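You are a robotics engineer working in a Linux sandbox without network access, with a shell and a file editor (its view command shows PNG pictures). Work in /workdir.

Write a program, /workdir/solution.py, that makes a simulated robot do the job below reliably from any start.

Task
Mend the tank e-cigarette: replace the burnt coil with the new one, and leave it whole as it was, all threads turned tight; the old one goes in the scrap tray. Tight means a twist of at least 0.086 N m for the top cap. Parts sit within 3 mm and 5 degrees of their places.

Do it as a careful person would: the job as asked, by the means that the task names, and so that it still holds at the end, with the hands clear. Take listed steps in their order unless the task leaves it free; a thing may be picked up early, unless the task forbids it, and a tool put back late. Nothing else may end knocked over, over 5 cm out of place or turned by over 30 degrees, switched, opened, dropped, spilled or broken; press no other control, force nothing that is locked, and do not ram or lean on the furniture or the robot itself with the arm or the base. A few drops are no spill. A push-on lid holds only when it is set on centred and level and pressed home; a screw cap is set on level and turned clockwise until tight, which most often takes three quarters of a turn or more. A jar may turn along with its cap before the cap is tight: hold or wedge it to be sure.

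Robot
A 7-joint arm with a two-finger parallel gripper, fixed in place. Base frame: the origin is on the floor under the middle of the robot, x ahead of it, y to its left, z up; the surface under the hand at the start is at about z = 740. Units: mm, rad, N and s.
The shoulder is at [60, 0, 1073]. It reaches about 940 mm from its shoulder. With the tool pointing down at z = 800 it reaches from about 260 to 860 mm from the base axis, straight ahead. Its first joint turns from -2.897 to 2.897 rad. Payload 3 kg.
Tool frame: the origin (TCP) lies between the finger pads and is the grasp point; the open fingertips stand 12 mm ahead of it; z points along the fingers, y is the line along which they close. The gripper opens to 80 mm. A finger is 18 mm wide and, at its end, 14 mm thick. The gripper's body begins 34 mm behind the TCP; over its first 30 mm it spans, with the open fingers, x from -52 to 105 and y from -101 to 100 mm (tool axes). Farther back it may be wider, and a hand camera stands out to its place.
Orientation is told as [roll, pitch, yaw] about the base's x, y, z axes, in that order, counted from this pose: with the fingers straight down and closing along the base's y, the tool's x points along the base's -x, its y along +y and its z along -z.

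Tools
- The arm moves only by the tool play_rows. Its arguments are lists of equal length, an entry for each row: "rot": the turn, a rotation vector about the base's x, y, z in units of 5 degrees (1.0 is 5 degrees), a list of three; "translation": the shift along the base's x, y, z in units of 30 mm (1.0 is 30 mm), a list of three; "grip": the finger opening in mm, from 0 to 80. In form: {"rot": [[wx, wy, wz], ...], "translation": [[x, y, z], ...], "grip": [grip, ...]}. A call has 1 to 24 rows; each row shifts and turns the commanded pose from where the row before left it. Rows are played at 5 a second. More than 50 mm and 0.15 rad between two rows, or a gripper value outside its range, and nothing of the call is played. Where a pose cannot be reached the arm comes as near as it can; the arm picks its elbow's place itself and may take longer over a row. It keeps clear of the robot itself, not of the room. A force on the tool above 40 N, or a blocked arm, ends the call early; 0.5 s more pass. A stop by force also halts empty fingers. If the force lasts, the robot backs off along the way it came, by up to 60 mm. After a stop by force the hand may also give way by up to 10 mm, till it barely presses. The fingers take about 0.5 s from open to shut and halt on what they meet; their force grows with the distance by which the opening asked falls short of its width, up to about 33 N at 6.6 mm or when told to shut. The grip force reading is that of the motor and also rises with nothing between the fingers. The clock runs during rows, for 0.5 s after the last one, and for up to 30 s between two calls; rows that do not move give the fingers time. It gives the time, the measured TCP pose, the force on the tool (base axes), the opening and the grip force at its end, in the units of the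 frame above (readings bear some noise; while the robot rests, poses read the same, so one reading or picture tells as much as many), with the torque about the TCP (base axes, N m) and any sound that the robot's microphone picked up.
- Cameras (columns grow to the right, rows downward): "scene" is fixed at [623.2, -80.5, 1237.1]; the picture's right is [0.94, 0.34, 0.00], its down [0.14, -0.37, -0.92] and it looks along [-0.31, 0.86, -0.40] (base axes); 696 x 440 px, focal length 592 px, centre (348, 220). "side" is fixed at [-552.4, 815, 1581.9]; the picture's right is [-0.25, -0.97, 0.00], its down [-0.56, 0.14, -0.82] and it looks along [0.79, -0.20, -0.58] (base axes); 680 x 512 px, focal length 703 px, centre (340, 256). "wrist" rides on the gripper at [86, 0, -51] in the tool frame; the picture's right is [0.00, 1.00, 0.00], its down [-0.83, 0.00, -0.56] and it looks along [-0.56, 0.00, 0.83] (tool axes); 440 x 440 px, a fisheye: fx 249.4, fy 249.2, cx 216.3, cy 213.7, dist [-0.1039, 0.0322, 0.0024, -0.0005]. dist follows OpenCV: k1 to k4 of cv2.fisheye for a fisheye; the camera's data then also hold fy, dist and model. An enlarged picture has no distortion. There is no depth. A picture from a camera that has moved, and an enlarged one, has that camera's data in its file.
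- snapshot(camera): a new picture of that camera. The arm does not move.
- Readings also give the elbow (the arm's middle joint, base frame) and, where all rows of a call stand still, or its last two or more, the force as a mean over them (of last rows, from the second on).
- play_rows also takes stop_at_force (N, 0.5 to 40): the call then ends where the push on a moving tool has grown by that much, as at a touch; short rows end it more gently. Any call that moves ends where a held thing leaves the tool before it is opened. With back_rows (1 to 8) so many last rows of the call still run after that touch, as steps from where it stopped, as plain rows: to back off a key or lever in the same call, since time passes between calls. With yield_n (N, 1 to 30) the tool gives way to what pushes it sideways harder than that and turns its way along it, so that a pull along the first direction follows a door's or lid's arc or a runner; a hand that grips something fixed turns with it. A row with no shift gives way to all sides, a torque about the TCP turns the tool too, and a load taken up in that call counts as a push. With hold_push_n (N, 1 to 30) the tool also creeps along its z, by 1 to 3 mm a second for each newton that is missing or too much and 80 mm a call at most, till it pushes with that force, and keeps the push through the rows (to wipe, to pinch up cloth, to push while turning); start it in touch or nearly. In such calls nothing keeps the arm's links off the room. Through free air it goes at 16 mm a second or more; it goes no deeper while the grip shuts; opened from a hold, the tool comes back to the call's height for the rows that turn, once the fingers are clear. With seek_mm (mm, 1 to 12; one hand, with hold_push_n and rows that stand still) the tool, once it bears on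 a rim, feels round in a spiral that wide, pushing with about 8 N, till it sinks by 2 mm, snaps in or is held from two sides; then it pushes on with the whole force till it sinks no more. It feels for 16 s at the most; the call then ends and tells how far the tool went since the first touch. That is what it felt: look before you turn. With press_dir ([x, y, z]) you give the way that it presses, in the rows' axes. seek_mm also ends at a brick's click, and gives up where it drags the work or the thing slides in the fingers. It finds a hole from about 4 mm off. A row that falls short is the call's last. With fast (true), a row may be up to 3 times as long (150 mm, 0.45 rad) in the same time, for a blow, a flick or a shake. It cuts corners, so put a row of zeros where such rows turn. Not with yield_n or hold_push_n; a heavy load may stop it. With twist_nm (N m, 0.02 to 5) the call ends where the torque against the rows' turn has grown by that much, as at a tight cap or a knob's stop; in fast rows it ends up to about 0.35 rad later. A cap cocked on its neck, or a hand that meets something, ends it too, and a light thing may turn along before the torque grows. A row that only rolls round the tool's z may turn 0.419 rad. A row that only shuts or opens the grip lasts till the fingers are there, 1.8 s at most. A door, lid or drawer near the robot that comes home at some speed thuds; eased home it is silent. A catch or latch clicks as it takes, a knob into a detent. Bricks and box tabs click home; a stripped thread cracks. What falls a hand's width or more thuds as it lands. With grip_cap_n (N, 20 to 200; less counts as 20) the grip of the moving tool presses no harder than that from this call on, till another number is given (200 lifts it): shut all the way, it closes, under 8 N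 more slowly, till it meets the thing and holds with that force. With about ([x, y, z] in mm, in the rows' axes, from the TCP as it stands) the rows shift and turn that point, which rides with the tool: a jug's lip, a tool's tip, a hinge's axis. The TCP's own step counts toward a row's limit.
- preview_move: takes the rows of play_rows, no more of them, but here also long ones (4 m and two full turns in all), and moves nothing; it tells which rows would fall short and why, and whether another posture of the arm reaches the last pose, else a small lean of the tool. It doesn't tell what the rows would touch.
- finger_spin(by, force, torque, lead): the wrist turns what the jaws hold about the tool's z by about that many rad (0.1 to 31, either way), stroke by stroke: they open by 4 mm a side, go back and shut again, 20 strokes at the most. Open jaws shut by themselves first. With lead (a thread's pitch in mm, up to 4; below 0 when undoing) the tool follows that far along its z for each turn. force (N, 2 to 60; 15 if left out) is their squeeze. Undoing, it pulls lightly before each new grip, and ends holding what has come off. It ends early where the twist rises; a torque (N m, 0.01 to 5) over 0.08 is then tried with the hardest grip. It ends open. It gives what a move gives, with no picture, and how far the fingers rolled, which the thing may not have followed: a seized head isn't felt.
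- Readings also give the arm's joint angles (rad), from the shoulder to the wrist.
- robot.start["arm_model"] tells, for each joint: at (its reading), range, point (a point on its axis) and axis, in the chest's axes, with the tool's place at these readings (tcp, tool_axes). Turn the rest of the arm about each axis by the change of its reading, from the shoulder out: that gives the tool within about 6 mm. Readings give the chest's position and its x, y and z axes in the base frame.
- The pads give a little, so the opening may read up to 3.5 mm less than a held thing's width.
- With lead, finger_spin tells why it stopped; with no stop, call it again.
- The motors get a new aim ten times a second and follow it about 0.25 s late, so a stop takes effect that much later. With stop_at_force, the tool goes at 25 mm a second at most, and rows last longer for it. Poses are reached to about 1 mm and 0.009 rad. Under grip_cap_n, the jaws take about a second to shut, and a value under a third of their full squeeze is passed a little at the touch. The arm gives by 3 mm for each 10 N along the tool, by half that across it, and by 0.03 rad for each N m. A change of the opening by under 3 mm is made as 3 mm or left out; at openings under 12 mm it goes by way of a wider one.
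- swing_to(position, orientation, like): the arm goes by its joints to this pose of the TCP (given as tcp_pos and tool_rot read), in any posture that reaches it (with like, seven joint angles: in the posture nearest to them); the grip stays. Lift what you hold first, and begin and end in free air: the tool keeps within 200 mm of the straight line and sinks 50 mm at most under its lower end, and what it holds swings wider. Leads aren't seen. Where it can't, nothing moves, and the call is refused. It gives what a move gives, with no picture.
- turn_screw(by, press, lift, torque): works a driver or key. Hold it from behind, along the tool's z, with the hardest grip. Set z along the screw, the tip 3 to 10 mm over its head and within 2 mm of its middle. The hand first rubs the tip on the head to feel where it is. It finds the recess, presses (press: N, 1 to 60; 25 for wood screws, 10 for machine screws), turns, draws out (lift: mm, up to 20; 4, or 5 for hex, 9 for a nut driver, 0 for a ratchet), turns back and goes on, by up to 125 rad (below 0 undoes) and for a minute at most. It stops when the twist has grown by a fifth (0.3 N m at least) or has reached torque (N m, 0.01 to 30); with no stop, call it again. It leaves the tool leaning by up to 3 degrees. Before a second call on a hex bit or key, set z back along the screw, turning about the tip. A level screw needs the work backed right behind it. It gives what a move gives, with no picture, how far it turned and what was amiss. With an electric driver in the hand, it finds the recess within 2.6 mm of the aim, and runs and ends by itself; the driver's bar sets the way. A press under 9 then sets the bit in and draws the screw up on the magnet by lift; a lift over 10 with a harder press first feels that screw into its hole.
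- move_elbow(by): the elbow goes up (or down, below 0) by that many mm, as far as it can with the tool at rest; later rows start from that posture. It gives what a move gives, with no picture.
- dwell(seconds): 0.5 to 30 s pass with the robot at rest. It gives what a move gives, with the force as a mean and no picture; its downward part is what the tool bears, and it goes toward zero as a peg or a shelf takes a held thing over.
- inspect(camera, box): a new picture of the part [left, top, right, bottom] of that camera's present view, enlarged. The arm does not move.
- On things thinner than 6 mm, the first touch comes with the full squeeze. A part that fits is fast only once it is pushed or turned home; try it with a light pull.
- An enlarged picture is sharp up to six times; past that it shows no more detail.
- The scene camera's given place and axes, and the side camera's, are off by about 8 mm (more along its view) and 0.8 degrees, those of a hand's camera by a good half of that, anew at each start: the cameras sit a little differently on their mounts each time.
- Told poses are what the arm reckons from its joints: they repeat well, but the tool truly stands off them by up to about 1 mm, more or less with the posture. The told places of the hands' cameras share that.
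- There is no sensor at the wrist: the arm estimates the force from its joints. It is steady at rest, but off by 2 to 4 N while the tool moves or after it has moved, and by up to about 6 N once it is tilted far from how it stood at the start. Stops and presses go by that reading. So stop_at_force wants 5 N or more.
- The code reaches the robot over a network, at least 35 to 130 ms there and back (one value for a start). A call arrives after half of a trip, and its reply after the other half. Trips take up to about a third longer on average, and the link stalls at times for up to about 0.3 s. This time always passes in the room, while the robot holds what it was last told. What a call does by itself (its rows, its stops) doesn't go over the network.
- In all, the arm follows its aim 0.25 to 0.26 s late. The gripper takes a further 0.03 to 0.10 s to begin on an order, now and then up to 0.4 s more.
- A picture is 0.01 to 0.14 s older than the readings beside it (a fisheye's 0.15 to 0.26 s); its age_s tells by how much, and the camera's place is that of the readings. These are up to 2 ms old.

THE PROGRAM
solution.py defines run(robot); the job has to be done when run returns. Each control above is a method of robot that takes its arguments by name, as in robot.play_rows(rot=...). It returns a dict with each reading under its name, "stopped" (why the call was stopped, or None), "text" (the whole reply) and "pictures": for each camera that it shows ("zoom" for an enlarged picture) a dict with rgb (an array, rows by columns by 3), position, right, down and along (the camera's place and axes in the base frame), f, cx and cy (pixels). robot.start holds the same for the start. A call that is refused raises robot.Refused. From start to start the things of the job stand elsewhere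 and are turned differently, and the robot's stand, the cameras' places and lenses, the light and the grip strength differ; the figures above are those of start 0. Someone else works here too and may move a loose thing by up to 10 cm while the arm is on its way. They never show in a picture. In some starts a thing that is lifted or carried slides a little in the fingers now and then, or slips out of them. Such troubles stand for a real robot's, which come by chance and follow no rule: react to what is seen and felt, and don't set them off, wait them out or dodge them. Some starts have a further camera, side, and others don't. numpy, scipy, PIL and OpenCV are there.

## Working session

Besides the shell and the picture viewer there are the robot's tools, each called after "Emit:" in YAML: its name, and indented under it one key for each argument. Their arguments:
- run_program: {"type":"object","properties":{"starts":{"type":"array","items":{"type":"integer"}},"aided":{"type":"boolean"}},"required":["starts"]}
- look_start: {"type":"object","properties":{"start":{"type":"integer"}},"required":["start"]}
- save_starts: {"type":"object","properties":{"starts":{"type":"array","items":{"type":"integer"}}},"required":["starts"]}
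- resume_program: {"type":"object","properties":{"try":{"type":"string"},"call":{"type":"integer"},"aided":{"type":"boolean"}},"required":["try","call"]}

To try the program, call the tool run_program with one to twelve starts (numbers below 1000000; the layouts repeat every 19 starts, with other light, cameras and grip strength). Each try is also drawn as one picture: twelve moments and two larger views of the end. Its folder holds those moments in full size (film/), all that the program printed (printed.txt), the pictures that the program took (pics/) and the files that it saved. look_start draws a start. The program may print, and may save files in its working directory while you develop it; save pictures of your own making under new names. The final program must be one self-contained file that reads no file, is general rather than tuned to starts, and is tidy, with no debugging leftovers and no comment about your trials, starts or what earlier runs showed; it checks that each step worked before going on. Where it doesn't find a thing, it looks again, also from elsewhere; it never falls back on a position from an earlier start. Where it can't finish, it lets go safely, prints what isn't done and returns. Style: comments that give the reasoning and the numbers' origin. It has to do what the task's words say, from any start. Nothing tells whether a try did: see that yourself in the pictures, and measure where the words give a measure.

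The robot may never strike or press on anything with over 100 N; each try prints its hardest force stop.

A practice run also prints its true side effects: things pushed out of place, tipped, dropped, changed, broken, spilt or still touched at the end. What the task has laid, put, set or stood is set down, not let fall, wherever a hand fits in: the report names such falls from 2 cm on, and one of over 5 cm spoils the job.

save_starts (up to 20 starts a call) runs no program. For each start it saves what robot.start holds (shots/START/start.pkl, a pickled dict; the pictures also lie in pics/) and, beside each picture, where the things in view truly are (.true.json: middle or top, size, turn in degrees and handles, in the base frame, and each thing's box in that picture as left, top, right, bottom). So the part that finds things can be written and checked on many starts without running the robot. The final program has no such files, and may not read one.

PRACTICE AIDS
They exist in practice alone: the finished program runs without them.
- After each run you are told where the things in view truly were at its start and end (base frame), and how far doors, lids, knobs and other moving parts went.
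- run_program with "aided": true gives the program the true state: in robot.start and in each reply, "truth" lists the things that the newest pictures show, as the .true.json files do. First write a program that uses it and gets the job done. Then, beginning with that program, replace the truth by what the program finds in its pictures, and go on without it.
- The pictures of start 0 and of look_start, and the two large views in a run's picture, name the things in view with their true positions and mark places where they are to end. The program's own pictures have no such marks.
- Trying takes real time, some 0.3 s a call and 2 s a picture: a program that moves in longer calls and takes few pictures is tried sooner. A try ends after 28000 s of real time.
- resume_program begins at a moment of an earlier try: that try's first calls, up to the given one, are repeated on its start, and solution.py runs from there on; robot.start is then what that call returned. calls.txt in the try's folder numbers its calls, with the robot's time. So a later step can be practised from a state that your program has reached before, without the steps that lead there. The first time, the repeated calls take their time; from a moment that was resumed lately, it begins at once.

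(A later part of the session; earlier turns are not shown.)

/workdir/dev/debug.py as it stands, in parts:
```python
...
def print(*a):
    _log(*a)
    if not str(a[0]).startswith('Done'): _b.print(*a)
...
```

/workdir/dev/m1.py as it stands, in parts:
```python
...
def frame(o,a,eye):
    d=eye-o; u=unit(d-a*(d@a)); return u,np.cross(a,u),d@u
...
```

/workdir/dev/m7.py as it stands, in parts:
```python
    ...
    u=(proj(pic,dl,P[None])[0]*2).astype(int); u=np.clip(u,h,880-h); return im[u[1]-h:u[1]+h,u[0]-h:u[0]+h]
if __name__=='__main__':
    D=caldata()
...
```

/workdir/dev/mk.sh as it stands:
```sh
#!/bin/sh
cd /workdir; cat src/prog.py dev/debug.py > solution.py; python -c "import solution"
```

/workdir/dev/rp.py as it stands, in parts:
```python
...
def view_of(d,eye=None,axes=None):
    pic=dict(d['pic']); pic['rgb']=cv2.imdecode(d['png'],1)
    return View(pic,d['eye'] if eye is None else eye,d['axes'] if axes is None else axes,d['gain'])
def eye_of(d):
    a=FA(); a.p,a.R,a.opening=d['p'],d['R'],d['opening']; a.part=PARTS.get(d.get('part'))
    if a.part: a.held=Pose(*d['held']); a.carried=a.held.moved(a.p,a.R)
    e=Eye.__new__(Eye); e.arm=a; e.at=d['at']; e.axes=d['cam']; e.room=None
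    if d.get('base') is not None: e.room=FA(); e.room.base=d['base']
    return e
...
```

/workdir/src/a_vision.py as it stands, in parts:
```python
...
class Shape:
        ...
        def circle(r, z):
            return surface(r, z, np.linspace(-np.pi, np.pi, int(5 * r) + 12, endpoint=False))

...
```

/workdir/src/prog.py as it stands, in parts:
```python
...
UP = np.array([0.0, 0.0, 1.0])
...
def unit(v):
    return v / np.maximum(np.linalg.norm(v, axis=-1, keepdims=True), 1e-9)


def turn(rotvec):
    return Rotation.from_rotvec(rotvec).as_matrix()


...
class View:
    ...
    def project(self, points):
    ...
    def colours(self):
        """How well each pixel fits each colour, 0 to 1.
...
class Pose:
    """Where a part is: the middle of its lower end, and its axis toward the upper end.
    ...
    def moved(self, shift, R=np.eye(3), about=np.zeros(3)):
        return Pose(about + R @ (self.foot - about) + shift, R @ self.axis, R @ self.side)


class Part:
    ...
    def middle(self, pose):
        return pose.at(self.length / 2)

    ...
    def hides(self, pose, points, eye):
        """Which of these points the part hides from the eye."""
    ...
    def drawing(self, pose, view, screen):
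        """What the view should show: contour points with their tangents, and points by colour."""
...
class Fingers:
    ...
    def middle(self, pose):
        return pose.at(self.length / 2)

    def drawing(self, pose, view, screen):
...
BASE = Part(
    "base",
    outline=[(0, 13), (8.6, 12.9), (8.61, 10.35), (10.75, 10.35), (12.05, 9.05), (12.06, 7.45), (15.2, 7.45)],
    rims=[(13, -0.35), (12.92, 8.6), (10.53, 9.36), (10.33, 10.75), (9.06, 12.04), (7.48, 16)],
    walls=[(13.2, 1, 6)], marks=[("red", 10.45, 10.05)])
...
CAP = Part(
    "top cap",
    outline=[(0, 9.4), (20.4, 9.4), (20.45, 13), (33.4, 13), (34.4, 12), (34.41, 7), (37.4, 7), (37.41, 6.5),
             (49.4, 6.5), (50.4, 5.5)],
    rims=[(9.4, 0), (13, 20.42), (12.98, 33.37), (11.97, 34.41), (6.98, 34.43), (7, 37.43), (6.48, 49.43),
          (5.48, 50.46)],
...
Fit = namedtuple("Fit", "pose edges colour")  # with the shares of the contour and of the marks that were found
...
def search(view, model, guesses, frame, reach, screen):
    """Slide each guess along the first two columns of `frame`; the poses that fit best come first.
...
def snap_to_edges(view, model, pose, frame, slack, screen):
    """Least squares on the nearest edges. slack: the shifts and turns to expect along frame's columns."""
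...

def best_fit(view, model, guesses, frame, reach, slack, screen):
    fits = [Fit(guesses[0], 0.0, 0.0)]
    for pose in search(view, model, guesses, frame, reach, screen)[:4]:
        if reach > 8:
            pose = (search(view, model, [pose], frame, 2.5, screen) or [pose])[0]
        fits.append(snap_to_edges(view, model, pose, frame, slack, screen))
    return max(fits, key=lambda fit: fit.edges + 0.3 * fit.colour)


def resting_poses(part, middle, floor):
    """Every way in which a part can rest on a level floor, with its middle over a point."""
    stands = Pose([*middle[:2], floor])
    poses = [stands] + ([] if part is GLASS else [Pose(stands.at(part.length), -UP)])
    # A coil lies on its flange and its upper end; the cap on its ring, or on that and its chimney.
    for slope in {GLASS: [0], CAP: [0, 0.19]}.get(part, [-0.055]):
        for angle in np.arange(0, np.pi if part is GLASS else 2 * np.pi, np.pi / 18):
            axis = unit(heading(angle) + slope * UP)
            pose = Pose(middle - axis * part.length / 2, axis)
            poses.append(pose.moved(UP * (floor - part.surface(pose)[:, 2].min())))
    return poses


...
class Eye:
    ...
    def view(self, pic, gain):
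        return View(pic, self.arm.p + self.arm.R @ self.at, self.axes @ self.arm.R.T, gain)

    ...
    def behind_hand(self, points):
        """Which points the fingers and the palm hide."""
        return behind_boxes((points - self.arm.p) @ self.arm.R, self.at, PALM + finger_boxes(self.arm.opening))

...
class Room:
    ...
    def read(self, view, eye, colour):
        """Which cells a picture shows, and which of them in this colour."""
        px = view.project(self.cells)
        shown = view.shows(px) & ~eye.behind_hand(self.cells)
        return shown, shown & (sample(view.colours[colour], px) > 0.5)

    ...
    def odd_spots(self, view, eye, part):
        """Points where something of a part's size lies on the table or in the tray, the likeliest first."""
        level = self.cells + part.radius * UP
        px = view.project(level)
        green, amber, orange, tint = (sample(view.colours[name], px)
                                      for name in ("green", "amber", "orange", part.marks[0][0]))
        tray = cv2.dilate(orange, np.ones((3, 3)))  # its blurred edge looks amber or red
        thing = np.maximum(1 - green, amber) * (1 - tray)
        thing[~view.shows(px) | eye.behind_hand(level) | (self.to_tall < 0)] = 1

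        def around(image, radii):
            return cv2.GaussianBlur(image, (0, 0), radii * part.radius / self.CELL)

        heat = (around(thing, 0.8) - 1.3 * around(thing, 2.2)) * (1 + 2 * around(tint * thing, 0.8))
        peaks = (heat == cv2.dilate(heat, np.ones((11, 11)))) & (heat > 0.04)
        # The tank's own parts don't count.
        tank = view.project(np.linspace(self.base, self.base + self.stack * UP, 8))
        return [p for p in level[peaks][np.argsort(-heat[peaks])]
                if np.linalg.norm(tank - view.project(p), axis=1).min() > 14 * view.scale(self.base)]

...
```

View /tmp/m.png

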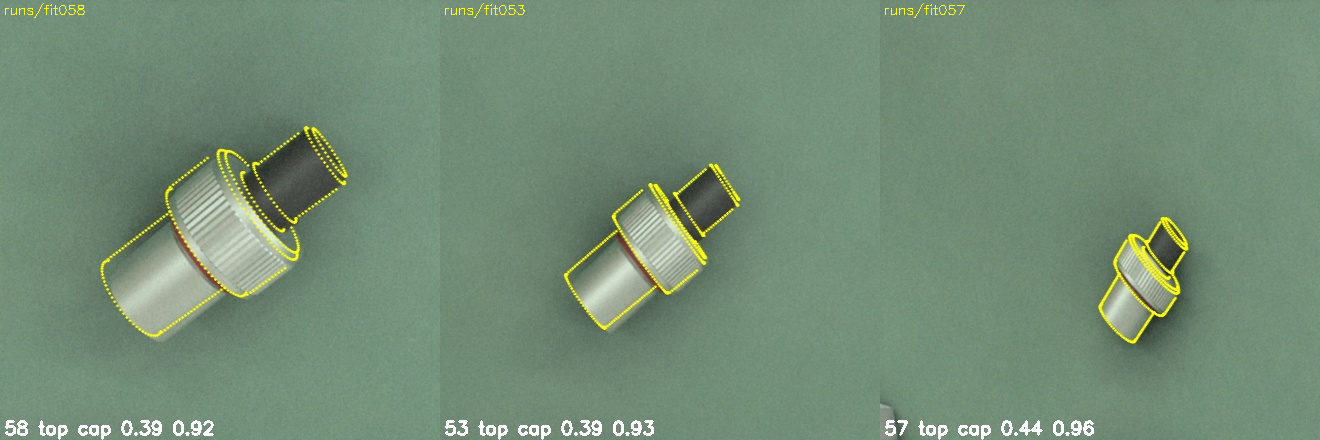

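```bash
cd /workdir && cat > dev/t6.py <<'E'
import sys; sys.path.insert(0,'dev'); from rp import *
d=L(sys.argv[1]); v=view_of(d); e=eye_of(d)
print({k:(t['centre'],t['yaw'],t.get('tilt')) for k,t in d['truth'].items() if k in('top cap','mouthpiece')})
c=np.array(d['truth']['top cap']['centre']); m=np.array(d['truth']['mouthpiece']['centre']); ax=unit(m-c); print(np.linalg.norm(m-c),ax,c-17.2*ax,d['fit'])
im=(255*np.clip(v.rgb/220,0,1)**.75).astype(np.uint8)[:,:,::-1].copy(); im=cv2.resize(im,None,fx=2,fy=2,interpolation=cv2.INTER_CUBIC); im2=im.copy()
for p in v.project(CAP.drawing(Pose(c-17.2*ax,ax),v,e.behind_hand)[0]): cv2.circle(im2,tuple(np.round((p*2+.5)*16).astype(int)),14,(0,255,255),-1,cv2.LINE_AA,4)
cv2.imwrite('/tmp/m.png',np.hstack([im[200:740,160:760],im2[200:740,160:760]]))
E
python dev/t6.py runs/027_start7/fit058.pkl
```

```text
{'top cap': ([279.0, 473.0, 753.0], -76.0, 90), 'mouthpiece': ([258.0, 468.0, 753.0], -76.0, 90)}
21.587033144922902 [-0.97 -0.23  0.  ] [295.73 476.98 753.  ] (array([296.56, 473.98, 752.56]), array([-0.98, -0.21,  0.  ]), array([0., 0., 0.]))
```

View /tmp/m.png

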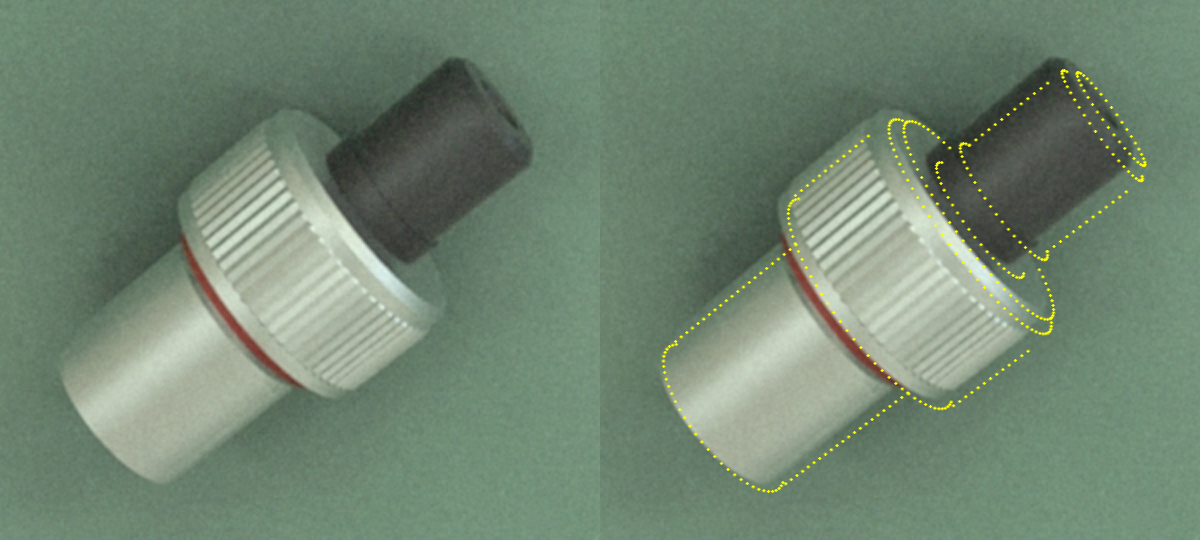

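```bash
cd /workdir && cat > dev/t7.py <<'E'
import sys; sys.path.insert(0,'dev'); from rp import *
ims=[]
for f in sys.argv[1:]:
    d=L(f); v=view_of(d); e=eye_of(d)
    p0=Pose(*d['fit']); side=unit(np.cross(UP,p0.axis))
    for s in (-2.5,-2,-1.5,-1,-.5,0,.5):
        fit=snap_to_edges(v,CAP,p0.moved(side*s),np.eye(3),[3,3,1,.03,.03,.1],e.behind_hand)
        print(f[-10:],s,fit.pose.foot,fit.pose.axis,round(fit.edges,2),round(fit.colour,2))
    c=v.crests; m=np.linalg.norm(c,axis=2); print(v.grain)
    ims.append(np.hstack([(255*m).astype(np.uint8),(255*v.colours['green']).astype(np.uint8),(255*v.colours['red']).astype(np.uint8)]))
cv2.imwrite('/tmp/m.png',ims[0])
E
python dev/t7.py runs/027_start7/fit058.pkl runs/027_start7/fit053.pkl
```

```text
fit058.pkl -2.5 [296.21 475.82 752.4 ] [-0.98 -0.2   0.  ] 0.29 0.79
fit058.pkl -2 [296.14 476.24 752.22] [-0.97 -0.25 -0.  ] 0.75 0.95
fit058.pkl -1.5 [296.14 476.25 752.22] [-0.97 -0.25 -0.  ] 0.73 0.95
fit058.pkl -1 [296.14 476.24 752.23] [-0.97 -0.25 -0.  ] 0.74 0.95
fit058.pkl -0.5 [296.13 476.24 752.22] [-0.97 -0.25 -0.  ] 0.74 0.95
fit058.pkl 0 [296.17 476.02 752.36] [-0.97 -0.24 -0.  ] 0.55 0.94
fit058.pkl 0.5 [296.62 473.77 752.66] [-0.98 -0.21 -0.  ] 0.35 0.86
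1.0927534222602844
fit053.pkl -2.5 [296.69 475.43 752.79] [-0.97 -0.25 -0.01] 0.54 0.93
fit053.pkl -2 [296.83 474.95 752.56] [-0.97 -0.24 -0.01] 0.6 0.92
fit053.pkl -1.5 [296.84 474.94 752.59] [-0.97 -0.24 -0.01] 0.61 0.92
fit053.pkl -1 [296.84 474.92 752.61] [-0.97 -0.24 -0.01] 0.59 0.92
fit053.pkl -0.5 [296.84 474.9  752.64] [-0.97 -0.24 -0.01] 0.61 0.92
fit053.pkl 0 [297.19 472.83 752.4 ] [-0.98 -0.2   0.01] 0.4 0.93
fit053.pkl 0.5 [297.33 472.75 752.88] [-0.97 -0.23 -0.01] 0.44 0.79
0.9594092488288879
```

View /tmp/m.png

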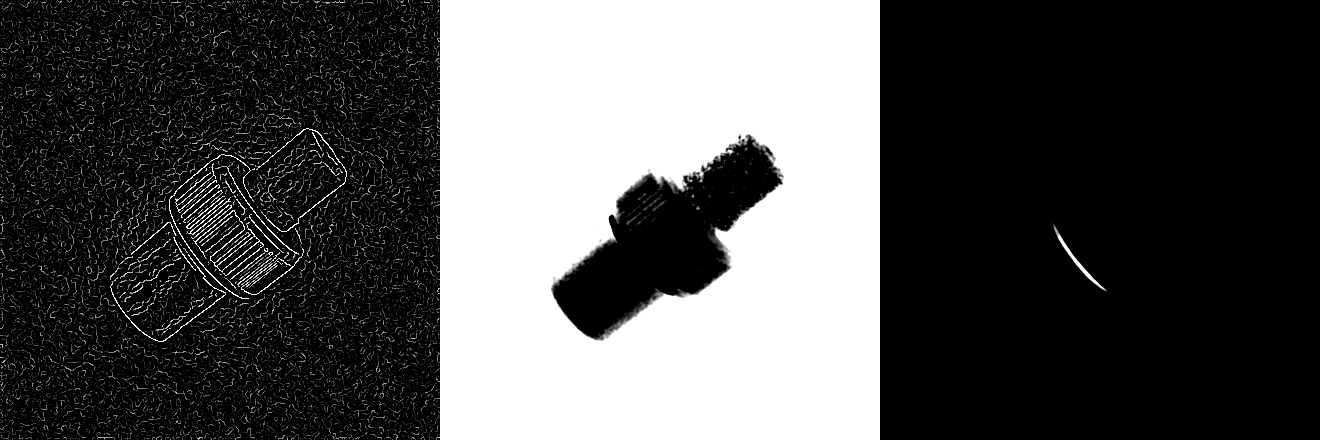

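```bash
cd /workdir && python - <<'E'
s=open('src/prog.py').read()
old=s[s.index("def best_fit("):s.index("def resting_poses(")]
new='''def best_fit(view, model, guesses, frame, reach, slack, screen):
    """A coarse search, a fine one that also turns the best few a little, and then least squares."""
    fits = [Fit(guesses[0], 0.0, 0.0)]
    for rough in search(view, model, guesses, frame, reach, screen)[:4]:
        turned = [rough.moved(0, turn(a * slack[5] * frame[:, 2]), model.middle(rough)) for a in (0, -0.45, 0.45, -0.9, 0.9)]
        for pose in search(view, model, turned, frame, 3, screen)[:1]:
            fits.append(snap_to_edges(view, model, pose, frame, slack, screen))
    return max(fits, key=lambda fit: fit.edges + 0.3 * fit.colour)


'''
open('src/prog.py','w').write(s.replace(old,new))
E
cat > dev/t8.py <<'E'
"""replay logged fits; print those whose outcome changes"""
import sys,time; sys.path.insert(0,'dev'); from rp import *
def replay(d):
    v=view_of(d); e=eye_of(d); part=PARTS.get(d['name'])
    if part is None: return None
    inhand=d['slack'][0]==2
    def screen(points):
        h=e.behind_hand(points)
        if not inhand:
            if e.arm.part: h|=e.arm.part.hides(e.arm.carried,points,v.eye)
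            if e.room and part is not BASE: h|=BASE.hides(Pose(e.room.base),points,v.eye)
        return h
    return best_fit(v,part,[Pose(*g) for g in d['guesses']],d['frame'],d['reach'],d['slack'],screen)
if __name__=='__main__':
  for f in sys.argv[1:]:
    d=L(f); fit=replay(d)
    if fit is None: continue
    dd=np.linalg.norm(fit.pose.foot-d['fit'][0])
    if max(fit.edges,d['edges'])>.33 and (abs(fit.edges-d['edges'])>.06 or dd>.4): print(f[5:],d['name'],len(d['guesses']),'%.2f/%.2f -> %.2f/%.2f moved %.1f'%(d['edges'],d['colour'],fit.edges,fit.colour,dd),fit.pose.foot)
E
(python dev/t8.py runs/027_start7/fit0[0-7]*.pkl &  python dev/t8.py runs/027_start12/fit*.pkl runs/027_start1/fit*.pkl; wait)
```

```text
027_start7/fit029.pkl new coil 5 0.70/0.95 -> 0.62/0.96 moved 0.4 [399.6  619.45 746.9 ]
027_start7/fit053.pkl top cap 74 0.39/0.93 -> 0.62/0.92 moved 2.8 [296.7  475.43 752.76]
027_start7/fit057.pkl top cap 74 0.44/0.96 -> 0.60/0.94 moved 4.6 [297.58 475.82 752.93]
027_start7/fit058.pkl top cap 74 0.39/0.92 -> 0.75/0.95 moved 2.3 [296.12 476.23 752.28]
027_start7/fit061.pkl top cap 74 0.36/0.90 -> 0.58/0.90 moved 2.4 [296.69 475.4  752.7 ]
027_start7/fit066.pkl top cap 74 0.43/0.95 -> 0.60/0.96 moved 4.5 [296.8  475.38 752.8 ]
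027_start7/fit067.pkl top cap 74 0.41/0.95 -> 0.72/0.94 moved 2.1 [295.86 476.25 752.36]
027_start7/fit070.pkl top cap 74 0.41/0.91 -> 0.59/0.91 moved 1.8 [296.64 475.17 752.72]
027_start7/fit074.pkl top cap 74 0.45/0.96 -> 0.60/0.95 moved 4.7 [297.87 475.52 752.88]
027_start7/fit075.pkl top cap 74 0.41/0.93 -> 0.72/0.95 moved 2.1 [295.94 476.16 752.49]
027_start7/fit078.pkl top cap 74 0.35/0.93 -> 0.60/0.94 moved 3.0 [296.97 475.68 752.65]
```

```bash
cd /workdir && python - <<'E'
s=open('src/prog.py').read()
old='''        peaks = (heat == cv2.dilate(heat, np.ones((11, 11)))) & (heat > 0.04)
'''
new='''        near = np.linalg.norm(level - view.eye, axis=2) < 520  # farther off, a coil is under 6 px wide
        peaks = (heat == cv2.dilate(heat, np.ones((11, 11)))) & (heat > 0.04) & near
'''
assert old in s
open('src/prog.py','w').write(s.replace(old,new))
E
dev/mk.sh
```

```text
(no output)
```

Emit:
run_program:
  starts: [7,13,14,15,16,17,18]
  aided: true

```text
start 7: the program ran to its end; ended at 498 s after 251 calls; force stops 0; side effects: none; picture: runs/028_start7/film.png
truly, at the start (base frame, mm): tank glass middle [354.0, 566.0, 846.0], turned -45.0 degrees; new coil middle [393.0, 628.0, 747.0], turned 132.0 degrees; top cap middle [354.0, 566.0, 855.0], turned -45.0 degrees; mouthpiece middle [354.0, 566.0, 877.0], turned -45.0 degrees; scrap tray top [198.0, 721.0, 744.0], turned -45.0 degrees
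truly, at the end (base frame, mm): tank glass middle [354.0, 566.0, 846.0], turned 31.0 degrees; new coil middle [354.0, 566.0, 845.0], turned 119.0 degrees; top cap middle [354.0, 566.0, 855.0], turned 114.0 degrees; mouthpiece middle [354.0, 566.0, 877.0], turned 114.0 degrees; burnt coil middle [199.0, 722.0, 754.0], turned -29.0 degrees; scrap tray top [198.0, 721.0, 744.0], turned -45.0 degrees; returned e-cigarette middle [347.0, 572.0, 793.0], turned -44.0 degrees; coil block middle [467.0, 438.0, 748.0], turned -45.0 degrees; scrap tray middle [198.0, 721.0, 751.0], turned -45.0 degrees; tank leaflet middle [653.0, 684.0, 873.0], turned -52.0 degrees
While trying to put the new coil on: the new coil slipped out of the fingers.
While trying to put the new coil on: the new coil slipped out of the fingers.
While trying to put the new coil on: the new coil isn't where it was.

start 13: the program ran to its end; ended at 338 s after 218 calls; force stops 0; side effects: none; picture: runs/028_start13/film.png
truly, at the start (base frame, mm): tank glass middle [389.0, 530.0, 846.0], turned -45.0 degrees; new coil middle [301.0, 535.0, 747.0], turned -45.0 degrees; top cap middle [389.0, 530.0, 855.0], turned -45.0 degrees; mouthpiece middle [389.0, 530.0, 877.0], turned -45.0 degrees; scrap tray top [233.0, 686.0, 744.0], turned -45.0 degrees; returned e-cigarette middle [383.0, 537.0, 793.0], turned -45.0 degrees; coil block middle [502.0, 403.0, 748.0], turned -45.0 degrees
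truly, at the end (base frame, mm): tank glass middle [285.0, 374.0, 752.0], turned -43.0 degrees; new coil middle [389.0, 530.0, 844.0], turned -67.0 degrees; top cap middle [482.0, 493.0, 757.0], turned -77.0 degrees; mouthpiece middle [482.0, 493.0, 779.0], turned -77.0 degrees; burnt coil middle [234.0, 687.0, 754.0], turned -32.0 degrees; scrap tray top [233.0, 686.0, 744.0], turned -45.0 degrees; coil block middle [502.0, 403.0, 748.0], turned -45.0 degrees; returned e-cigarette middle [382.0, 537.0, 793.0], turned -45.0 degrees; tank leaflet middle [617.0, 703.0, 873.0], turned -35.0 degrees
While trying to put the glass on: the glass isn't where it was.
While trying to put the glass on: the glass isn't where it was.
While trying to put the glass on: the glass isn't where it was.
While trying to put the glass on: the glass isn't where it was.
While trying to put the glass on: the glass isn't where it was.
While trying to put the glass on: the glass isn't where it was.
Stopped: couldn't put the glass on. Not done: set the glass on; screw the top cap tight.

start 14: the program ran to its end; ended at 463 s after 282 calls; force stops 0; side effects: none; picture: runs/028_start14/film.png
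truly, at the start (base frame, mm): tank glass middle [460.0, 601.0, 846.0], turned -45.0 degrees; new coil middle [369.0, 748.0, 747.0], turned 146.0 degrees; top cap middle [460.0, 601.0, 855.0], turned -45.0 degrees; mouthpiece middle [460.0, 601.0, 877.0], turned -45.0 degrees; scrap tray top [372.0, 559.0, 744.0], turned 46.0 degrees
truly, at the end (base frame, mm): tank glass middle [459.0, 601.0, 846.0], turned -117.0 degrees; new coil middle [460.0, 601.0, 844.0], turned -68.0 degrees; top cap middle [460.0, 601.0, 855.0], turned 109.0 degrees; mouthpiece middle [460.0, 601.0, 877.0], turned 109.0 degrees; burnt coil middle [373.0, 560.0, 754.0], turned -41.0 degrees; scrap tray top [372.0, 559.0, 744.0], turned 46.0 degrees; returned e-cigarette middle [453.0, 608.0, 793.0], turned -44.0 degrees; scrap tray middle [372.0, 559.0, 751.0], turned 46.0 degrees; coil block middle [573.0, 474.0, 748.0], turned -45.0 degrees; tank leaflet middle [713.0, 747.0, 873.0], turned -49.0 degrees
While trying to put the glass on: the glass isn't where it was.
While trying to put the glass on: the glass isn't where it was.
While trying to put the glass on: the glass isn't where it was.

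start 15: the program ran to its end; ended at 376 s after 181 calls; force stops 0; side effects: none; picture: runs/028_start15/film.png
truly, at the start (base frame, mm): tank glass middle [460.0, 460.0, 846.0], turned -45.0 degrees; new coil middle [454.0, 383.0, 747.0], turned 164.0 degrees; top cap middle [460.0, 460.0, 855.0], turned -45.0 degrees; mouthpiece middle [460.0, 460.0, 877.0], turned -45.0 degrees; scrap tray top [304.0, 615.0, 744.0], turned -45.0 degrees; coil block middle [573.0, 332.0, 748.0], turned -45.0 degrees; returned e-cigarette middle [453.0, 466.0, 793.0], turned -45.0 degrees
truly, at the end (base frame, mm): tank glass middle [459.0, 460.0, 846.0], turned -37.0 degrees; new coil middle [460.0, 460.0, 844.0], turned -75.0 degrees; top cap middle [460.0, 460.0, 855.0], turned 112.0 degrees; mouthpiece middle [460.0, 460.0, 877.0], turned 112.0 degrees; burnt coil middle [304.0, 617.0, 754.0], turned -26.0 degrees; scrap tray top [304.0, 616.0, 744.0], turned -45.0 degrees; returned e-cigarette middle [453.0, 466.0, 793.0], turned -44.0 degrees; coil block middle [573.0, 332.0, 748.0], turned -45.0 degrees; tank leaflet middle [570.0, 712.0, 873.0], turned -50.0 degrees; scrap tray middle [304.0, 616.0, 751.0], turned -45.0 degrees

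start 16: the program ran to its end; ended at 390 s after 187 calls; force stops 0; side effects: none; picture: runs/028_start16/film.png
truly, at the start (base frame, mm): tank glass middle [600.0, 100.0, 846.0], turned -90.0 degrees; new coil middle [643.0, -41.0, 747.0], turned 101.0 degrees; top cap middle [600.0, 100.0, 855.0], turned -90.0 degrees; mouthpiece middle [600.0, 100.0, 877.0], turned -90.0 degrees; scrap tray top [600.0, 320.0, 744.0], turned -90.0 degrees; coil block middle [590.0, -70.0, 748.0], turned -90.0 degrees
truly, at the end (base frame, mm): tank glass middle [600.0, 100.0, 846.0], turned 75.0 degrees; new coil middle [600.0, 100.0, 844.0], turned -116.0 degrees; top cap middle [600.0, 100.0, 855.0], turned 72.0 degrees; mouthpiece middle [600.0, 100.0, 877.0], turned 72.0 degrees; burnt coil middle [601.0, 320.0, 754.0], turned -69.0 degrees; scrap tray top [600.0, 320.0, 744.0], turned -90.0 degrees; returned e-cigarette middle [600.0, 109.0, 793.0], turned -90.0 degrees; coil block middle [590.0, -70.0, 748.0], turned -90.0 degrees; tank leaflet middle [857.0, -25.0, 873.0], turned -98.0 degrees; scrap tray middle [600.0, 320.0, 751.0], turned -90.0 degrees

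start 17: the program ran to its end; ended at 369 s after 178 calls; force stops 0; side effects: none; picture: runs/028_start17/film.png
truly, at the start (base frame, mm): tank glass middle [354.0, 636.0, 846.0], turned -45.0 degrees; new coil middle [332.0, 536.0, 747.0], turned -7.0 degrees; top cap middle [354.0, 636.0, 855.0], turned -45.0 degrees; mouthpiece middle [354.0, 636.0, 877.0], turned -45.0 degrees; scrap tray top [198.0, 792.0, 744.0], turned -45.0 degrees; coil block middle [467.0, 509.0, 748.0], turned -45.0 degrees
truly, at the end (base frame, mm): tank glass middle [353.0, 636.0, 846.0], turned -44.0 degrees; new coil middle [353.0, 637.0, 844.0], turned -61.0 degrees; top cap middle [353.0, 637.0, 855.0], turned -164.0 degrees; mouthpiece middle [353.0, 637.0, 877.0], turned -164.0 degrees; burnt coil middle [197.0, 785.0, 754.0], turned -30.0 degrees; scrap tray top [198.0, 792.0, 744.0], turned -45.0 degrees; returned e-cigarette middle [347.0, 643.0, 793.0], turned -45.0 degrees; coil block middle [467.0, 509.0, 748.0], turned -45.0 degrees; tank leaflet middle [531.0, 873.0, 873.0], turned -25.0 degrees; scrap tray middle [198.0, 792.0, 751.0], turned -45.0 degrees

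start 18: the program ran to its end; ended at 398 s after 180 calls; force stops 0; side effects: none; picture: runs/028_start18/film.png
truly, at the start (base frame, mm): tank glass middle [600.0, 150.0, 846.0], turned -90.0 degrees; new coil middle [693.0, 261.0, 747.0], turned -127.0 degrees; top cap middle [600.0, 150.0, 855.0], turned -90.0 degrees; mouthpiece middle [600.0, 150.0, 877.0], turned -90.0 degrees; scrap tray top [600.0, 370.0, 744.0], turned -90.0 degrees; coil block middle [590.0, -20.0, 748.0], turned -90.0 degrees; returned e-cigarette middle [600.0, 159.0, 793.0], turned -90.0 degrees
truly, at the end (base frame, mm): tank glass middle [600.0, 150.0, 846.0], turned -82.0 degrees; new coil middle [600.0, 150.0, 844.0], turned -107.0 degrees; top cap middle [600.0, 150.0, 855.0], turned 65.0 degrees; mouthpiece middle [600.0, 150.0, 877.0], turned 65.0 degrees; burnt coil middle [600.0, 371.0, 754.0], turned -73.0 degrees; scrap tray top [600.0, 370.0, 744.0], turned -90.0 degrees; returned e-cigarette middle [600.0, 159.0, 793.0], turned -89.0 degrees; tank leaflet middle [840.0, 72.0, 873.0], turned -95.0 degrees; coil block middle [590.0, -20.0, 748.0], turned -90.0 degrees; scrap tray middle [600.0, 370.0, 751.0], turned -90.0 degrees
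```

```bash
cd /workdir && python dev/scan.py runs/028_*; for s in 13 14; do echo; echo == $s; grep -n "glass" runs/028_start$s/log.txt | cut -c1-170 | head -40; done
```

```text
028_start13 | spin-16.4, t154 pop, t223 slid [-1.21  0.04 -0.19  0.   -0.    0.  ], t228 snap, t244 the glass isn't where it was., t261 the glass isn't where it was., t279 the glass isn't where it was., t297 the glass isn't where it was., t314 the glass isn't where it was., t331 the glass isn't where it was., t334 couldn't put the glass on. Not done | fin 0.94/0.96 top 0.78/0.80 new 0.66/0.27 gla 0.43/0.26 bur 0.82/1.00 bas 0.76/0.63
028_start14 | spin-16.2, t156 pop, t252 snap, t269 the glass isn't where it was., t287 the glass isn't where it was., t306 the glass isn't where it was., spin15.62 | fin 0.94/0.96 top 0.79/0.96 new 0.65/0.38 gla 0.44/0.32 bur 0.82/1.00 bas 0.75/0.52
028_start15 | spin-16.4, t154 pop, t227 snap, spin15.79 | fin 0.95/0.82 top 0.77/0.84 new 0.66/0.65 gla 0.75/0.83 bur 0.77/0.99 bas 0.74/0.79
028_start16 | spin-16.5, t156 pop, t241 snap, spin15.98 | fin 0.94/0.98 top 0.76/0.65 new 0.71/0.63 gla 0.75/0.57 bur 0.81/1.00 bas 0.74/0.48
028_start17 | spin-16.2, t148 pop, t163 reach, t165 reach, t168 reach, t227 snap, spin16.07 | fin 0.91/0.98 top 0.73/0.90 new 0.58/0.50 gla 0.79/0.66 bur 0.81/1.00 bas 0.76/0.63
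028_start18 | spin-16.5, t161 pop, t245 snap, spin15.72 | fin 0.94/0.94 top 0.71/0.33 new 0.55/0.51 gla 0.78/0.60 bur 0.82/1.00 bas 0.73/0.63
028_start7 | spin-16.4, t166 pop, t207 the new coil slipped out of the fingers., t242 nofit, t245 the new coil slipped out of the fingers., t270 the new coil isn't where it was., t351 snap, spin15.79 | fin 0.95/0.95 top 0.68/0.95 new 0.56/0.38 gla 0.77/0.68 bur 0.78/0.99 bas 0.75/0.58

== 13
38:   fit010 glass      n=4 reach=5 foot [387.75 529.67 834.04] axis [ 0.003 -0.001  1.   ] edges 0.87 colour 0.95  (7.2 px/mm, 0.3s)
40:   fit011 glass      n=1 reach=10 foot [387.63 529.65 833.96] axis [ 0.004 -0.     1.   ] edges 0.86 colour 0.94  (6.5 px/mm, 0.1s)
43:   fit012 glass      n=1 reach=4 foot [388.02 529.86 834.21] axis [ 0.002 -0.001  1.   ] edges 0.84 colour 1.00  (7.4 px/mm, 0.1s)
46:   fit013 glass      n=3 reach=4 foot [388.06 529.64 864.49] axis [ 0.008 -0.001  1.   ] edges 0.86 colour 1.00  (7.1 px/mm, 0.2s)
49:   fit014 glass      n=3 reach=4 foot [334.95 444.94 752.18] axis [ 0.    -0.004  1.   ] edges 0.92 colour 0.99  (7.0 px/mm, 0.2s)
55:Done: lift off the glass
132:   fit033 glass      n=19 reach=12 foot [335.16 445.38 740.63] axis [ 0.002 -0.     1.   ] edges 0.92 colour 0.72  (6.3 px/mm, 0.6s)
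134:   fit034 glass      n=1 reach=10 foot [336.02 445.24 740.63] axis [ 0.003 -0.003  1.   ] edges 0.05 colour 0.00  (6.4 px/mm, 0.1s)
135:While trying to put the glass on: the glass isn't where it was.
140:   fit035 glass      n=19 reach=13 foot [486.02 404.78 752.68] axis [0.702 0.712 0.003] edges 0.38 colour 0.34  (2.9 px/mm, 0.6s)
141:   fit036 glass      n=19 reach=13 foot [473.51 500.84 752.58] axis [0.998 0.068 0.003] edges 0.42 colour 0.18  (3.2 px/mm, 0.5s)
142:   fit037 glass      n=19 reach=13 foot [204.67 669.09 752.66] axis [-0.698  0.717  0.001] edges 0.41 colour 0.22  (2.3 px/mm, 0.5s)
143:   fit038 glass      n=19 reach=13 foot [400.45 507.52 752.85] axis [ 0.709  0.705 -0.002] edges 0.44 colour 0.00  (3.6 px/mm, 0.5s)
144:   fit039 glass      n=19 reach=13 foot [385.75 553.98 752.81] axis [-0.937  0.35   0.   ] edges 0.50 colour 0.00  (3.4 px/mm, 0.5s)
145:   fit040 glass      n=19 reach=13 foot [227.12 644.83 756.68] axis [-0.711  0.704 -0.   ] edges 0.33 colour 0.02  (2.6 px/mm, 0.5s)
147:   fit041 glass      n=19 reach=13 foot [480.47 393.48 752.7 ] axis [ 0.704  0.71  -0.002] edges 0.44 colour 0.35  (1.6 px/mm, 0.6s)
149:   fit042 glass      n=19 reach=12 foot [475.83 395.28 752.62] axis [0.699 0.715 0.004] edges 0.31 colour 0.52  (6.9 px/mm, 0.6s)
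150:While trying to put the glass on: the glass isn't where it was.
155:   fit043 glass      n=19 reach=13 foot [485.92 404.88 752.66] axis [0.706 0.708 0.003] edges 0.38 colour 0.34  (2.8 px/mm, 0.5s)
156:   fit044 glass      n=19 reach=13 foot [472.75 500.16 752.61] axis [0.993 0.114 0.005] edges 0.37 colour 0.17  (3.2 px/mm, 0.6s)
157:   fit045 glass      n=19 reach=13 foot [203.75 668.44 752.72] axis [-0.694  0.72  -0.   ] edges 0.37 colour 0.25  (2.3 px/mm, 0.5s)
158:   fit046 glass      n=19 reach=13 foot [422.36 521.43 752.66] axis [-0.837  0.547 -0.002] edges 0.54 colour 0.00  (3.5 px/mm, 0.5s)
159:   fit047 glass      n=19 reach=13 foot [386.79 558.63 752.69] axis [-0.937  0.349  0.   ] edges 0.63 colour 0.00  (3.4 px/mm, 0.5s)
160:   fit048 glass      n=19 reach=13 foot [230.75 640.27 756.66] axis [-0.72   0.694  0.   ] edges 0.35 colour 0.02  (2.5 px/mm, 0.5s)
162:   fit049 glass      n=19 reach=13 foot [490.96 403.89 752.66] axis [0.71  0.704 0.001] edges 0.44 colour 0.26  (1.6 px/mm, 0.6s)
164:   fit050 glass      n=19 reach=12 foot [486.15 405.11 752.58] axis [0.704 0.71  0.001] edges 0.31 colour 0.42  (6.9 px/mm, 0.6s)
165:While trying to put the glass on: the glass isn't where it was.
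170:   fit051 glass      n=19 reach=13 foot [486.43 404.7  752.74] axis [0.706 0.708 0.001] edges 0.39 colour 0.30  (2.9 px/mm, 0.5s)
171:   fit052 glass      n=19 reach=13 foot [474.66 489.78 752.61] axis [0.823 0.568 0.004] edges 0.39 colour 0.19  (3.3 px/mm, 0.5s)
172:   fit053 glass      n=19 reach=13 foot [203.5  669.73 752.68] axis [-0.698  0.716  0.003] edges 0.43 colour 0.16  (2.3 px/mm, 0.5s)
173:   fit054 glass      n=19 reach=13 foot [393.53 498.02 752.51] axis [-0.722  0.692 -0.001] edges 0.54 colour 0.00  (3.7 px/mm, 0.5s)
174:   fit055 glass      n=19 reach=13 foot [376.55 534.38 752.39] axis [-0.703  0.711 -0.   ] edges 0.50 colour 0.00  (3.5 px/mm, 0.5s)
175:   fit056 glass      n=19 reach=13 foot [188.36 697.14 752.74] axis [-0.704  0.71  -0.003] edges 0.26 colour 0.34  (2.1 px/mm, 0.6s)
177:   fit057 glass      n=19 reach=13 foot [480.66 392.61 752.65] axis [ 0.703  0.711 -0.001] edges 0.43 colour 0.37  (1.6 px/mm, 0.6s)
179:   fit058 glass      n=19 reach=12 foot [476.29 395.1  752.67] axis [0.696 0.718 0.002] edges 0.32 colour 0.47  (6.9 px/mm, 0.5s)
180:While trying to put the glass on: the glass isn't where it was.
185:   fit059 glass      n=19 reach=13 foot [486.98 404.51 752.67] axis [0.704 0.711 0.003] edges 0.41 colour 0.25  (2.8 px/mm, 0.6s)
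186:   fit060 glass      n=19 reach=13 foot [473.8  499.66 752.55] axis [0.993 0.117 0.005] edges 0.39 colour 0.14  (3.2 px/mm, 0.6s)
187:   fit061 glass      n=19 reach=13 foot [203.86 668.83 752.69] axis [-0.693  0.721  0.002] edges 0.36 colour 0.19  (2.3 px/mm, 0.6s)
188:   fit062 glass      n=19 reach=13 foot [393.69 498.01 752.53] axis [-0.724  0.69  -0.   ] edges 0.53 colour 0.00  (3.7 px/mm, 0.5s)

== 14
38:   fit010 glass      n=4 reach=5 foot [458.66 600.46 833.92] axis [-0.     0.002  1.   ] edges 0.82 colour 0.97  (7.3 px/mm, 0.3s)
40:   fit011 glass      n=1 reach=10 foot [458.64 600.1  833.88] axis [-0.     0.001  1.   ] edges 0.85 colour 0.97  (6.5 px/mm, 0.1s)
43:   fit012 glass      n=1 reach=4 foot [458.72 600.3  833.7 ] axis [-0.001 -0.001  1.   ] edges 0.80 colour 1.00  (7.7 px/mm, 0.1s)
47:   fit013 glass      n=3 reach=4 foot [458.   600.03 865.6 ] axis [ 0.001 -0.001  1.   ] edges 0.81 colour 0.99  (7.2 px/mm, 0.2s)
50:   fit014 glass      n=3 reach=4 foot [449.97 501.47 751.28] axis [ 0.003 -0.003  1.   ] edges 0.93 colour 1.00  (7.2 px/mm, 0.2s)
56:Done: lift off the glass
135:   fit033 glass      n=19 reach=12 foot [450.49 500.92 740.4 ] axis [ 0.002 -0.002  1.   ] edges 0.92 colour 0.80  (6.4 px/mm, 0.5s)
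137:   fit034 glass      n=1 reach=10 foot [450.11 500.48 740.33] axis [ 0.001 -0.005  1.   ] edges 0.04 colour 0.00  (6.5 px/mm, 0.1s)
138:While trying to put the glass on: the glass isn't where it was.
143:   fit035 glass      n=19 reach=13 foot [568.27 472.86 752.63] axis [-0.718  0.696  0.007] edges 0.39 colour 0.10  (2.8 px/mm, 0.6s)
144:   fit036 glass      n=19 reach=13 foot [546.68 556.4  752.68] axis [0.769 0.639 0.013] edges 0.42 colour 0.12  (3.2 px/mm, 0.6s)
145:   fit037 glass      n=19 reach=13 foot [483.56 571.14 752.53] axis [-0.707  0.707  0.001] edges 0.55 colour 0.00  (3.5 px/mm, 0.5s)
146:   fit038 glass      n=19 reach=13 foot [439.99 594.54 752.66] axis [-0.71   0.704 -0.001] edges 0.51 colour 0.07  (3.5 px/mm, 0.5s)
147:   fit039 glass      n=19 reach=13 foot [314.67 540.05 752.73] axis [ 0.669  0.744 -0.002] edges 0.29 colour 0.00  (3.1 px/mm, 0.5s)
148:   fit040 glass      n=19 reach=13 foot [368.64 502.39 752.65] axis [-0.726  0.688  0.004] edges 0.33 colour 0.00  (3.2 px/mm, 0.5s)
150:   fit041 glass      n=19 reach=13 foot [551.2  463.86 752.67] axis [0.705 0.709 0.   ] edges 0.44 colour 0.32  (1.6 px/mm, 0.6s)
152:   fit042 glass      n=19 reach=12 foot [569.71 470.06 752.65] axis [-0.71   0.705  0.008] edges 0.39 colour 0.13  (6.5 px/mm, 0.6s)
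153:While trying to put the glass on: the glass isn't where it was.
158:   fit043 glass      n=19 reach=13 foot [557.11 474.9  752.68] axis [0.707 0.707 0.003] edges 0.39 colour 0.16  (2.8 px/mm, 0.5s)
159:   fit044 glass      n=19 reach=13 foot [553.96 553.02 752.68] axis [0.5   0.866 0.003] edges 0.41 colour 0.09  (3.2 px/mm, 0.5s)
160:   fit045 glass      n=19 reach=13 foot [483.46 570.7  752.48] axis [-0.705  0.709  0.001] edges 0.51 colour 0.00  (3.5 px/mm, 0.5s)
161:   fit046 glass      n=19 reach=13 foot [443.36 590.77 752.52] axis [-0.712  0.702  0.001] edges 0.52 colour 0.08  (3.5 px/mm, 0.4s)
162:   fit047 glass      n=19 reach=13 foot [397.66 465.42 740.13] axis [-0.007 -0.002  1.   ] edges 0.81 colour 0.04  (3.2 px/mm, 0.6s)
163:   fit048 glass      n=19 reach=13 foot [286.9  530.94 752.88] axis [ 0.964  0.266 -0.016] edges 0.27 colour 0.00  (3.2 px/mm, 0.6s)
165:   fit049 glass      n=19 reach=13 foot [574.85 461.5  752.67] axis [ 0.709  0.705 -0.001] edges 0.43 colour 0.25  (1.6 px/mm, 0.6s)
167:   fit050 glass      n=19 reach=12 foot [574.62 457.88 752.62] axis [ 0.706  0.708 -0.001] edges 0.32 colour 0.11  (6.9 px/mm, 0.5s)
168:While trying to put the glass on: the glass isn't where it was.
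173:   fit051 glass      n=19 reach=13 foot [558.86 474.31 752.71] axis [0.708 0.706 0.001] edges 0.39 colour 0.16  (2.8 px/mm, 0.6s)
174:   fit052 glass      n=19 reach=13 foot [545.22 559.55 752.57] axis [0.883 0.47  0.005] edges 0.42 colour 0.14  (3.2 px/mm, 0.5s)
175:   fit053 glass      n=19 reach=13 foot [483.98 570.81 752.45] axis [-0.706  0.708  0.008] edges 0.54 colour 0.00  (3.5 px/mm, 0.5s)
176:   fit054 glass      n=19 reach=13 foot [443.87 591.13 752.46] axis [-0.713  0.702  0.001] edges 0.50 colour 0.05  (3.5 px/mm, 0.5s)
177:   fit055 glass      n=19 reach=13 foot [398.04 465.96 740.17] axis [-0.002 -0.021  1.   ] edges 0.81 colour 0.13  (3.2 px/mm, 0.5s)
178:   fit056 glass      n=19 reach=13 foot [370.6  500.83 752.61] axis [-0.736  0.677  0.007] edges 0.35 colour 0.00  (3.2 px/mm, 0.5s)
180:   fit057 glass      n=19 reach=13 foot [574.99 461.95 752.65] axis [0.708 0.706 0.   ] edges 0.43 colour 0.15  (1.6 px/mm, 0.6s)
181:   fit058 glass      n=19 reach=13 foot [398.09 466.33 739.83] axis [-0.007 -0.     1.   ] edges 0.73 colour 0.86  (1.7 px/mm, 0.5s)
183:   fit059 glass      n=19 reach=12 foot [397.4  465.12 740.11] axis [-0.001 -0.002  1.   ] edges 0.88 colour 0.75  (6.3 px/mm, 0.6s)
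185:   fit060 glass      n=1 reach=10 foot [397.6  464.64 740.23] axis [ 0.001 -0.002  1.   ] edges 0.96 colour 0.93  (6.5 px/mm, 0.1s)
188:   fit061 glass      n=1 reach=4 foot [397.4  464.48 739.97] axis [ 0.001 -0.002  1.   ] edges 0.94 colour 0.99  (7.6 px/mm, 0.1s)
191:   fit062 glass      n=3 reach=4 foot [397.29 464.41 752.14] axis [-0.006  0.003  1.   ] edges 0.94 colour 1.00  (7.2 px/mm, 0.2s)
197:   fit064 glass      n=3 reach=4 foot [458.94 600.71 858.07] axis [ 0.001 -0.003  1.   ] edges 0.76 colour 0.99  (7.2 px/mm, 0.2s)
```

```bash
cd /workdir && ls runs/028_start13/pics | sed -n 40,75p | tr '\n' ' '; sed -n 134,148p runs/028_start13/log.txt | cut -c1-150
```

```text
049_zoom.png 052_zoom.json 052_zoom.png 056_wrist.json 056_wrist.png 057_zoom.json 057_zoom.png 059_zoom.json 059_zoom.png 067_zoom.json 067_zoom.png 070_zoom.json 070_zoom.png 073_zoom.json 073_zoom.png 085_zoom.json 085_zoom.png 089_wrist.json 089_wrist.png 090_zoom.json 090_zoom.png 092_zoom.json 092_zoom.png 099_zoom.json 099_zoom.png 100_wrist.json 100_wrist.png 103_zoom.json 103_zoom.png 107_zoom.json 107_zoom.png 110_wrist.json 110_wrist.png 111_zoom.json 111_zoom.png 113_zoom.json    fit034 glass      n=1 reach=10 foot [336.02 445.24 740.63] axis [ 0.003 -0.003  1.   ] edges 0.05 colour 0.00  (6.4 px/mm, 0.1s)
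While trying to put the glass on: the glass isn't where it was.
134 t=246 play_r n=3  p=[335.6, 445.7, 801.6] q7=0.23 o=52.8 F=[-2.3, -0.8, 0.8] 
135 t=247 play_r n=3  p=[335.5, 445.8, 845.9] q7=0.18 o=52.8 F=[-0.8, -1.3, -0.5] 
136 t=250 play_r n=9  p=[334.8, 446.0, 1061.0] q7=-0.03 o=52.8 F=[-1.0, -0.9, -1.1] 
137 t=250 play_r n=2  p=[331.3, 437.0, 1059.6] q7=-0.04 o=52.8 F=[-0.3, 0.0, -0.6] 
   fit035 glass      n=19 reach=13 foot [486.02 404.78 752.68] axis [0.702 0.712 0.003] edges 0.38 colour 0.34  (2.9 px/mm, 0.6s)
   fit036 glass      n=19 reach=13 foot [473.51 500.84 752.58] axis [0.998 0.068 0.003] edges 0.42 colour 0.18  (3.2 px/mm, 0.5s)
   fit037 glass      n=19 reach=13 foot [204.67 669.09 752.66] axis [-0.698  0.717  0.001] edges 0.41 colour 0.22  (2.3 px/mm, 0.5s)
   fit038 glass      n=19 reach=13 foot [400.45 507.52 752.85] axis [ 0.709  0.705 -0.002] edges 0.44 colour 0.00  (3.6 px/mm, 0.5s)
   fit039 glass      n=19 reach=13 foot [385.75 553.98 752.81] axis [-0.937  0.35   0.   ] edges 0.50 colour 0.00  (3.4 px/mm, 0.5s)
   fit040 glass      n=19 reach=13 foot [227.12 644.83 756.68] axis [-0.711  0.704 -0.   ] edges 0.33 colour 0.02  (2.6 px/mm, 0.5s)
145 t=256 play_r n=6  p=[288.1, 615.9, 1060.1] q7=0.33 o=52.8 F=[-0.4, -1.2, -0.3] 
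   fit041 glass      n=19 reach=13 foot [480.47 393.48 752.7 ] axis [ 0.704  0.71  -0.002] edges 0.44 colour 0.35  (1.6 px/mm, 0.6s)
148 t=261 play_r n=18  p=[489.0, 401.9, 890.2] q7=0.13 o=59.6 F=[-0.3, -0.6, 0.1] 
```

```bash
cd /workdir && python - <<'E'
import cv2,glob,numpy as np
a=sorted(glob.glob('runs/028_start13/pics/*_wrist.png')); print([x[-13:-10] for x in a])
b=sorted(glob.glob('runs/028_start14/pics/*_wrist.png')); print([x[-13:-10] for x in b])
def pick(l,n): return [x for x in l if int(x[-13:-10])>=n][:2]
ims=[cv2.imread(f)[20:330,40:400] for f in pick(a,137)+pick(b,140)]
ims=[cv2.resize(i,None,fx=1.75,fy=1.75,interpolation=cv2.INTER_CUBIC) for i in ims]
cv2.imwrite('/tmp/m.png',np.vstack([np.hstack(ims[:2]),np.hstack(ims[2:])]))
E
```

```text
['000', '002', '009', '011', '013', '016', '033', '056', '089', '100', '110', '121', '151', '159', '168', '176', '185', '194', '202', '211', '219', '228', '236']
['000', '002', '009', '011', '014', '016', '034', '058', '092', '104', '159', '170', '201', '209', '218', '226', '235', '244', '252', '257', '287']
```

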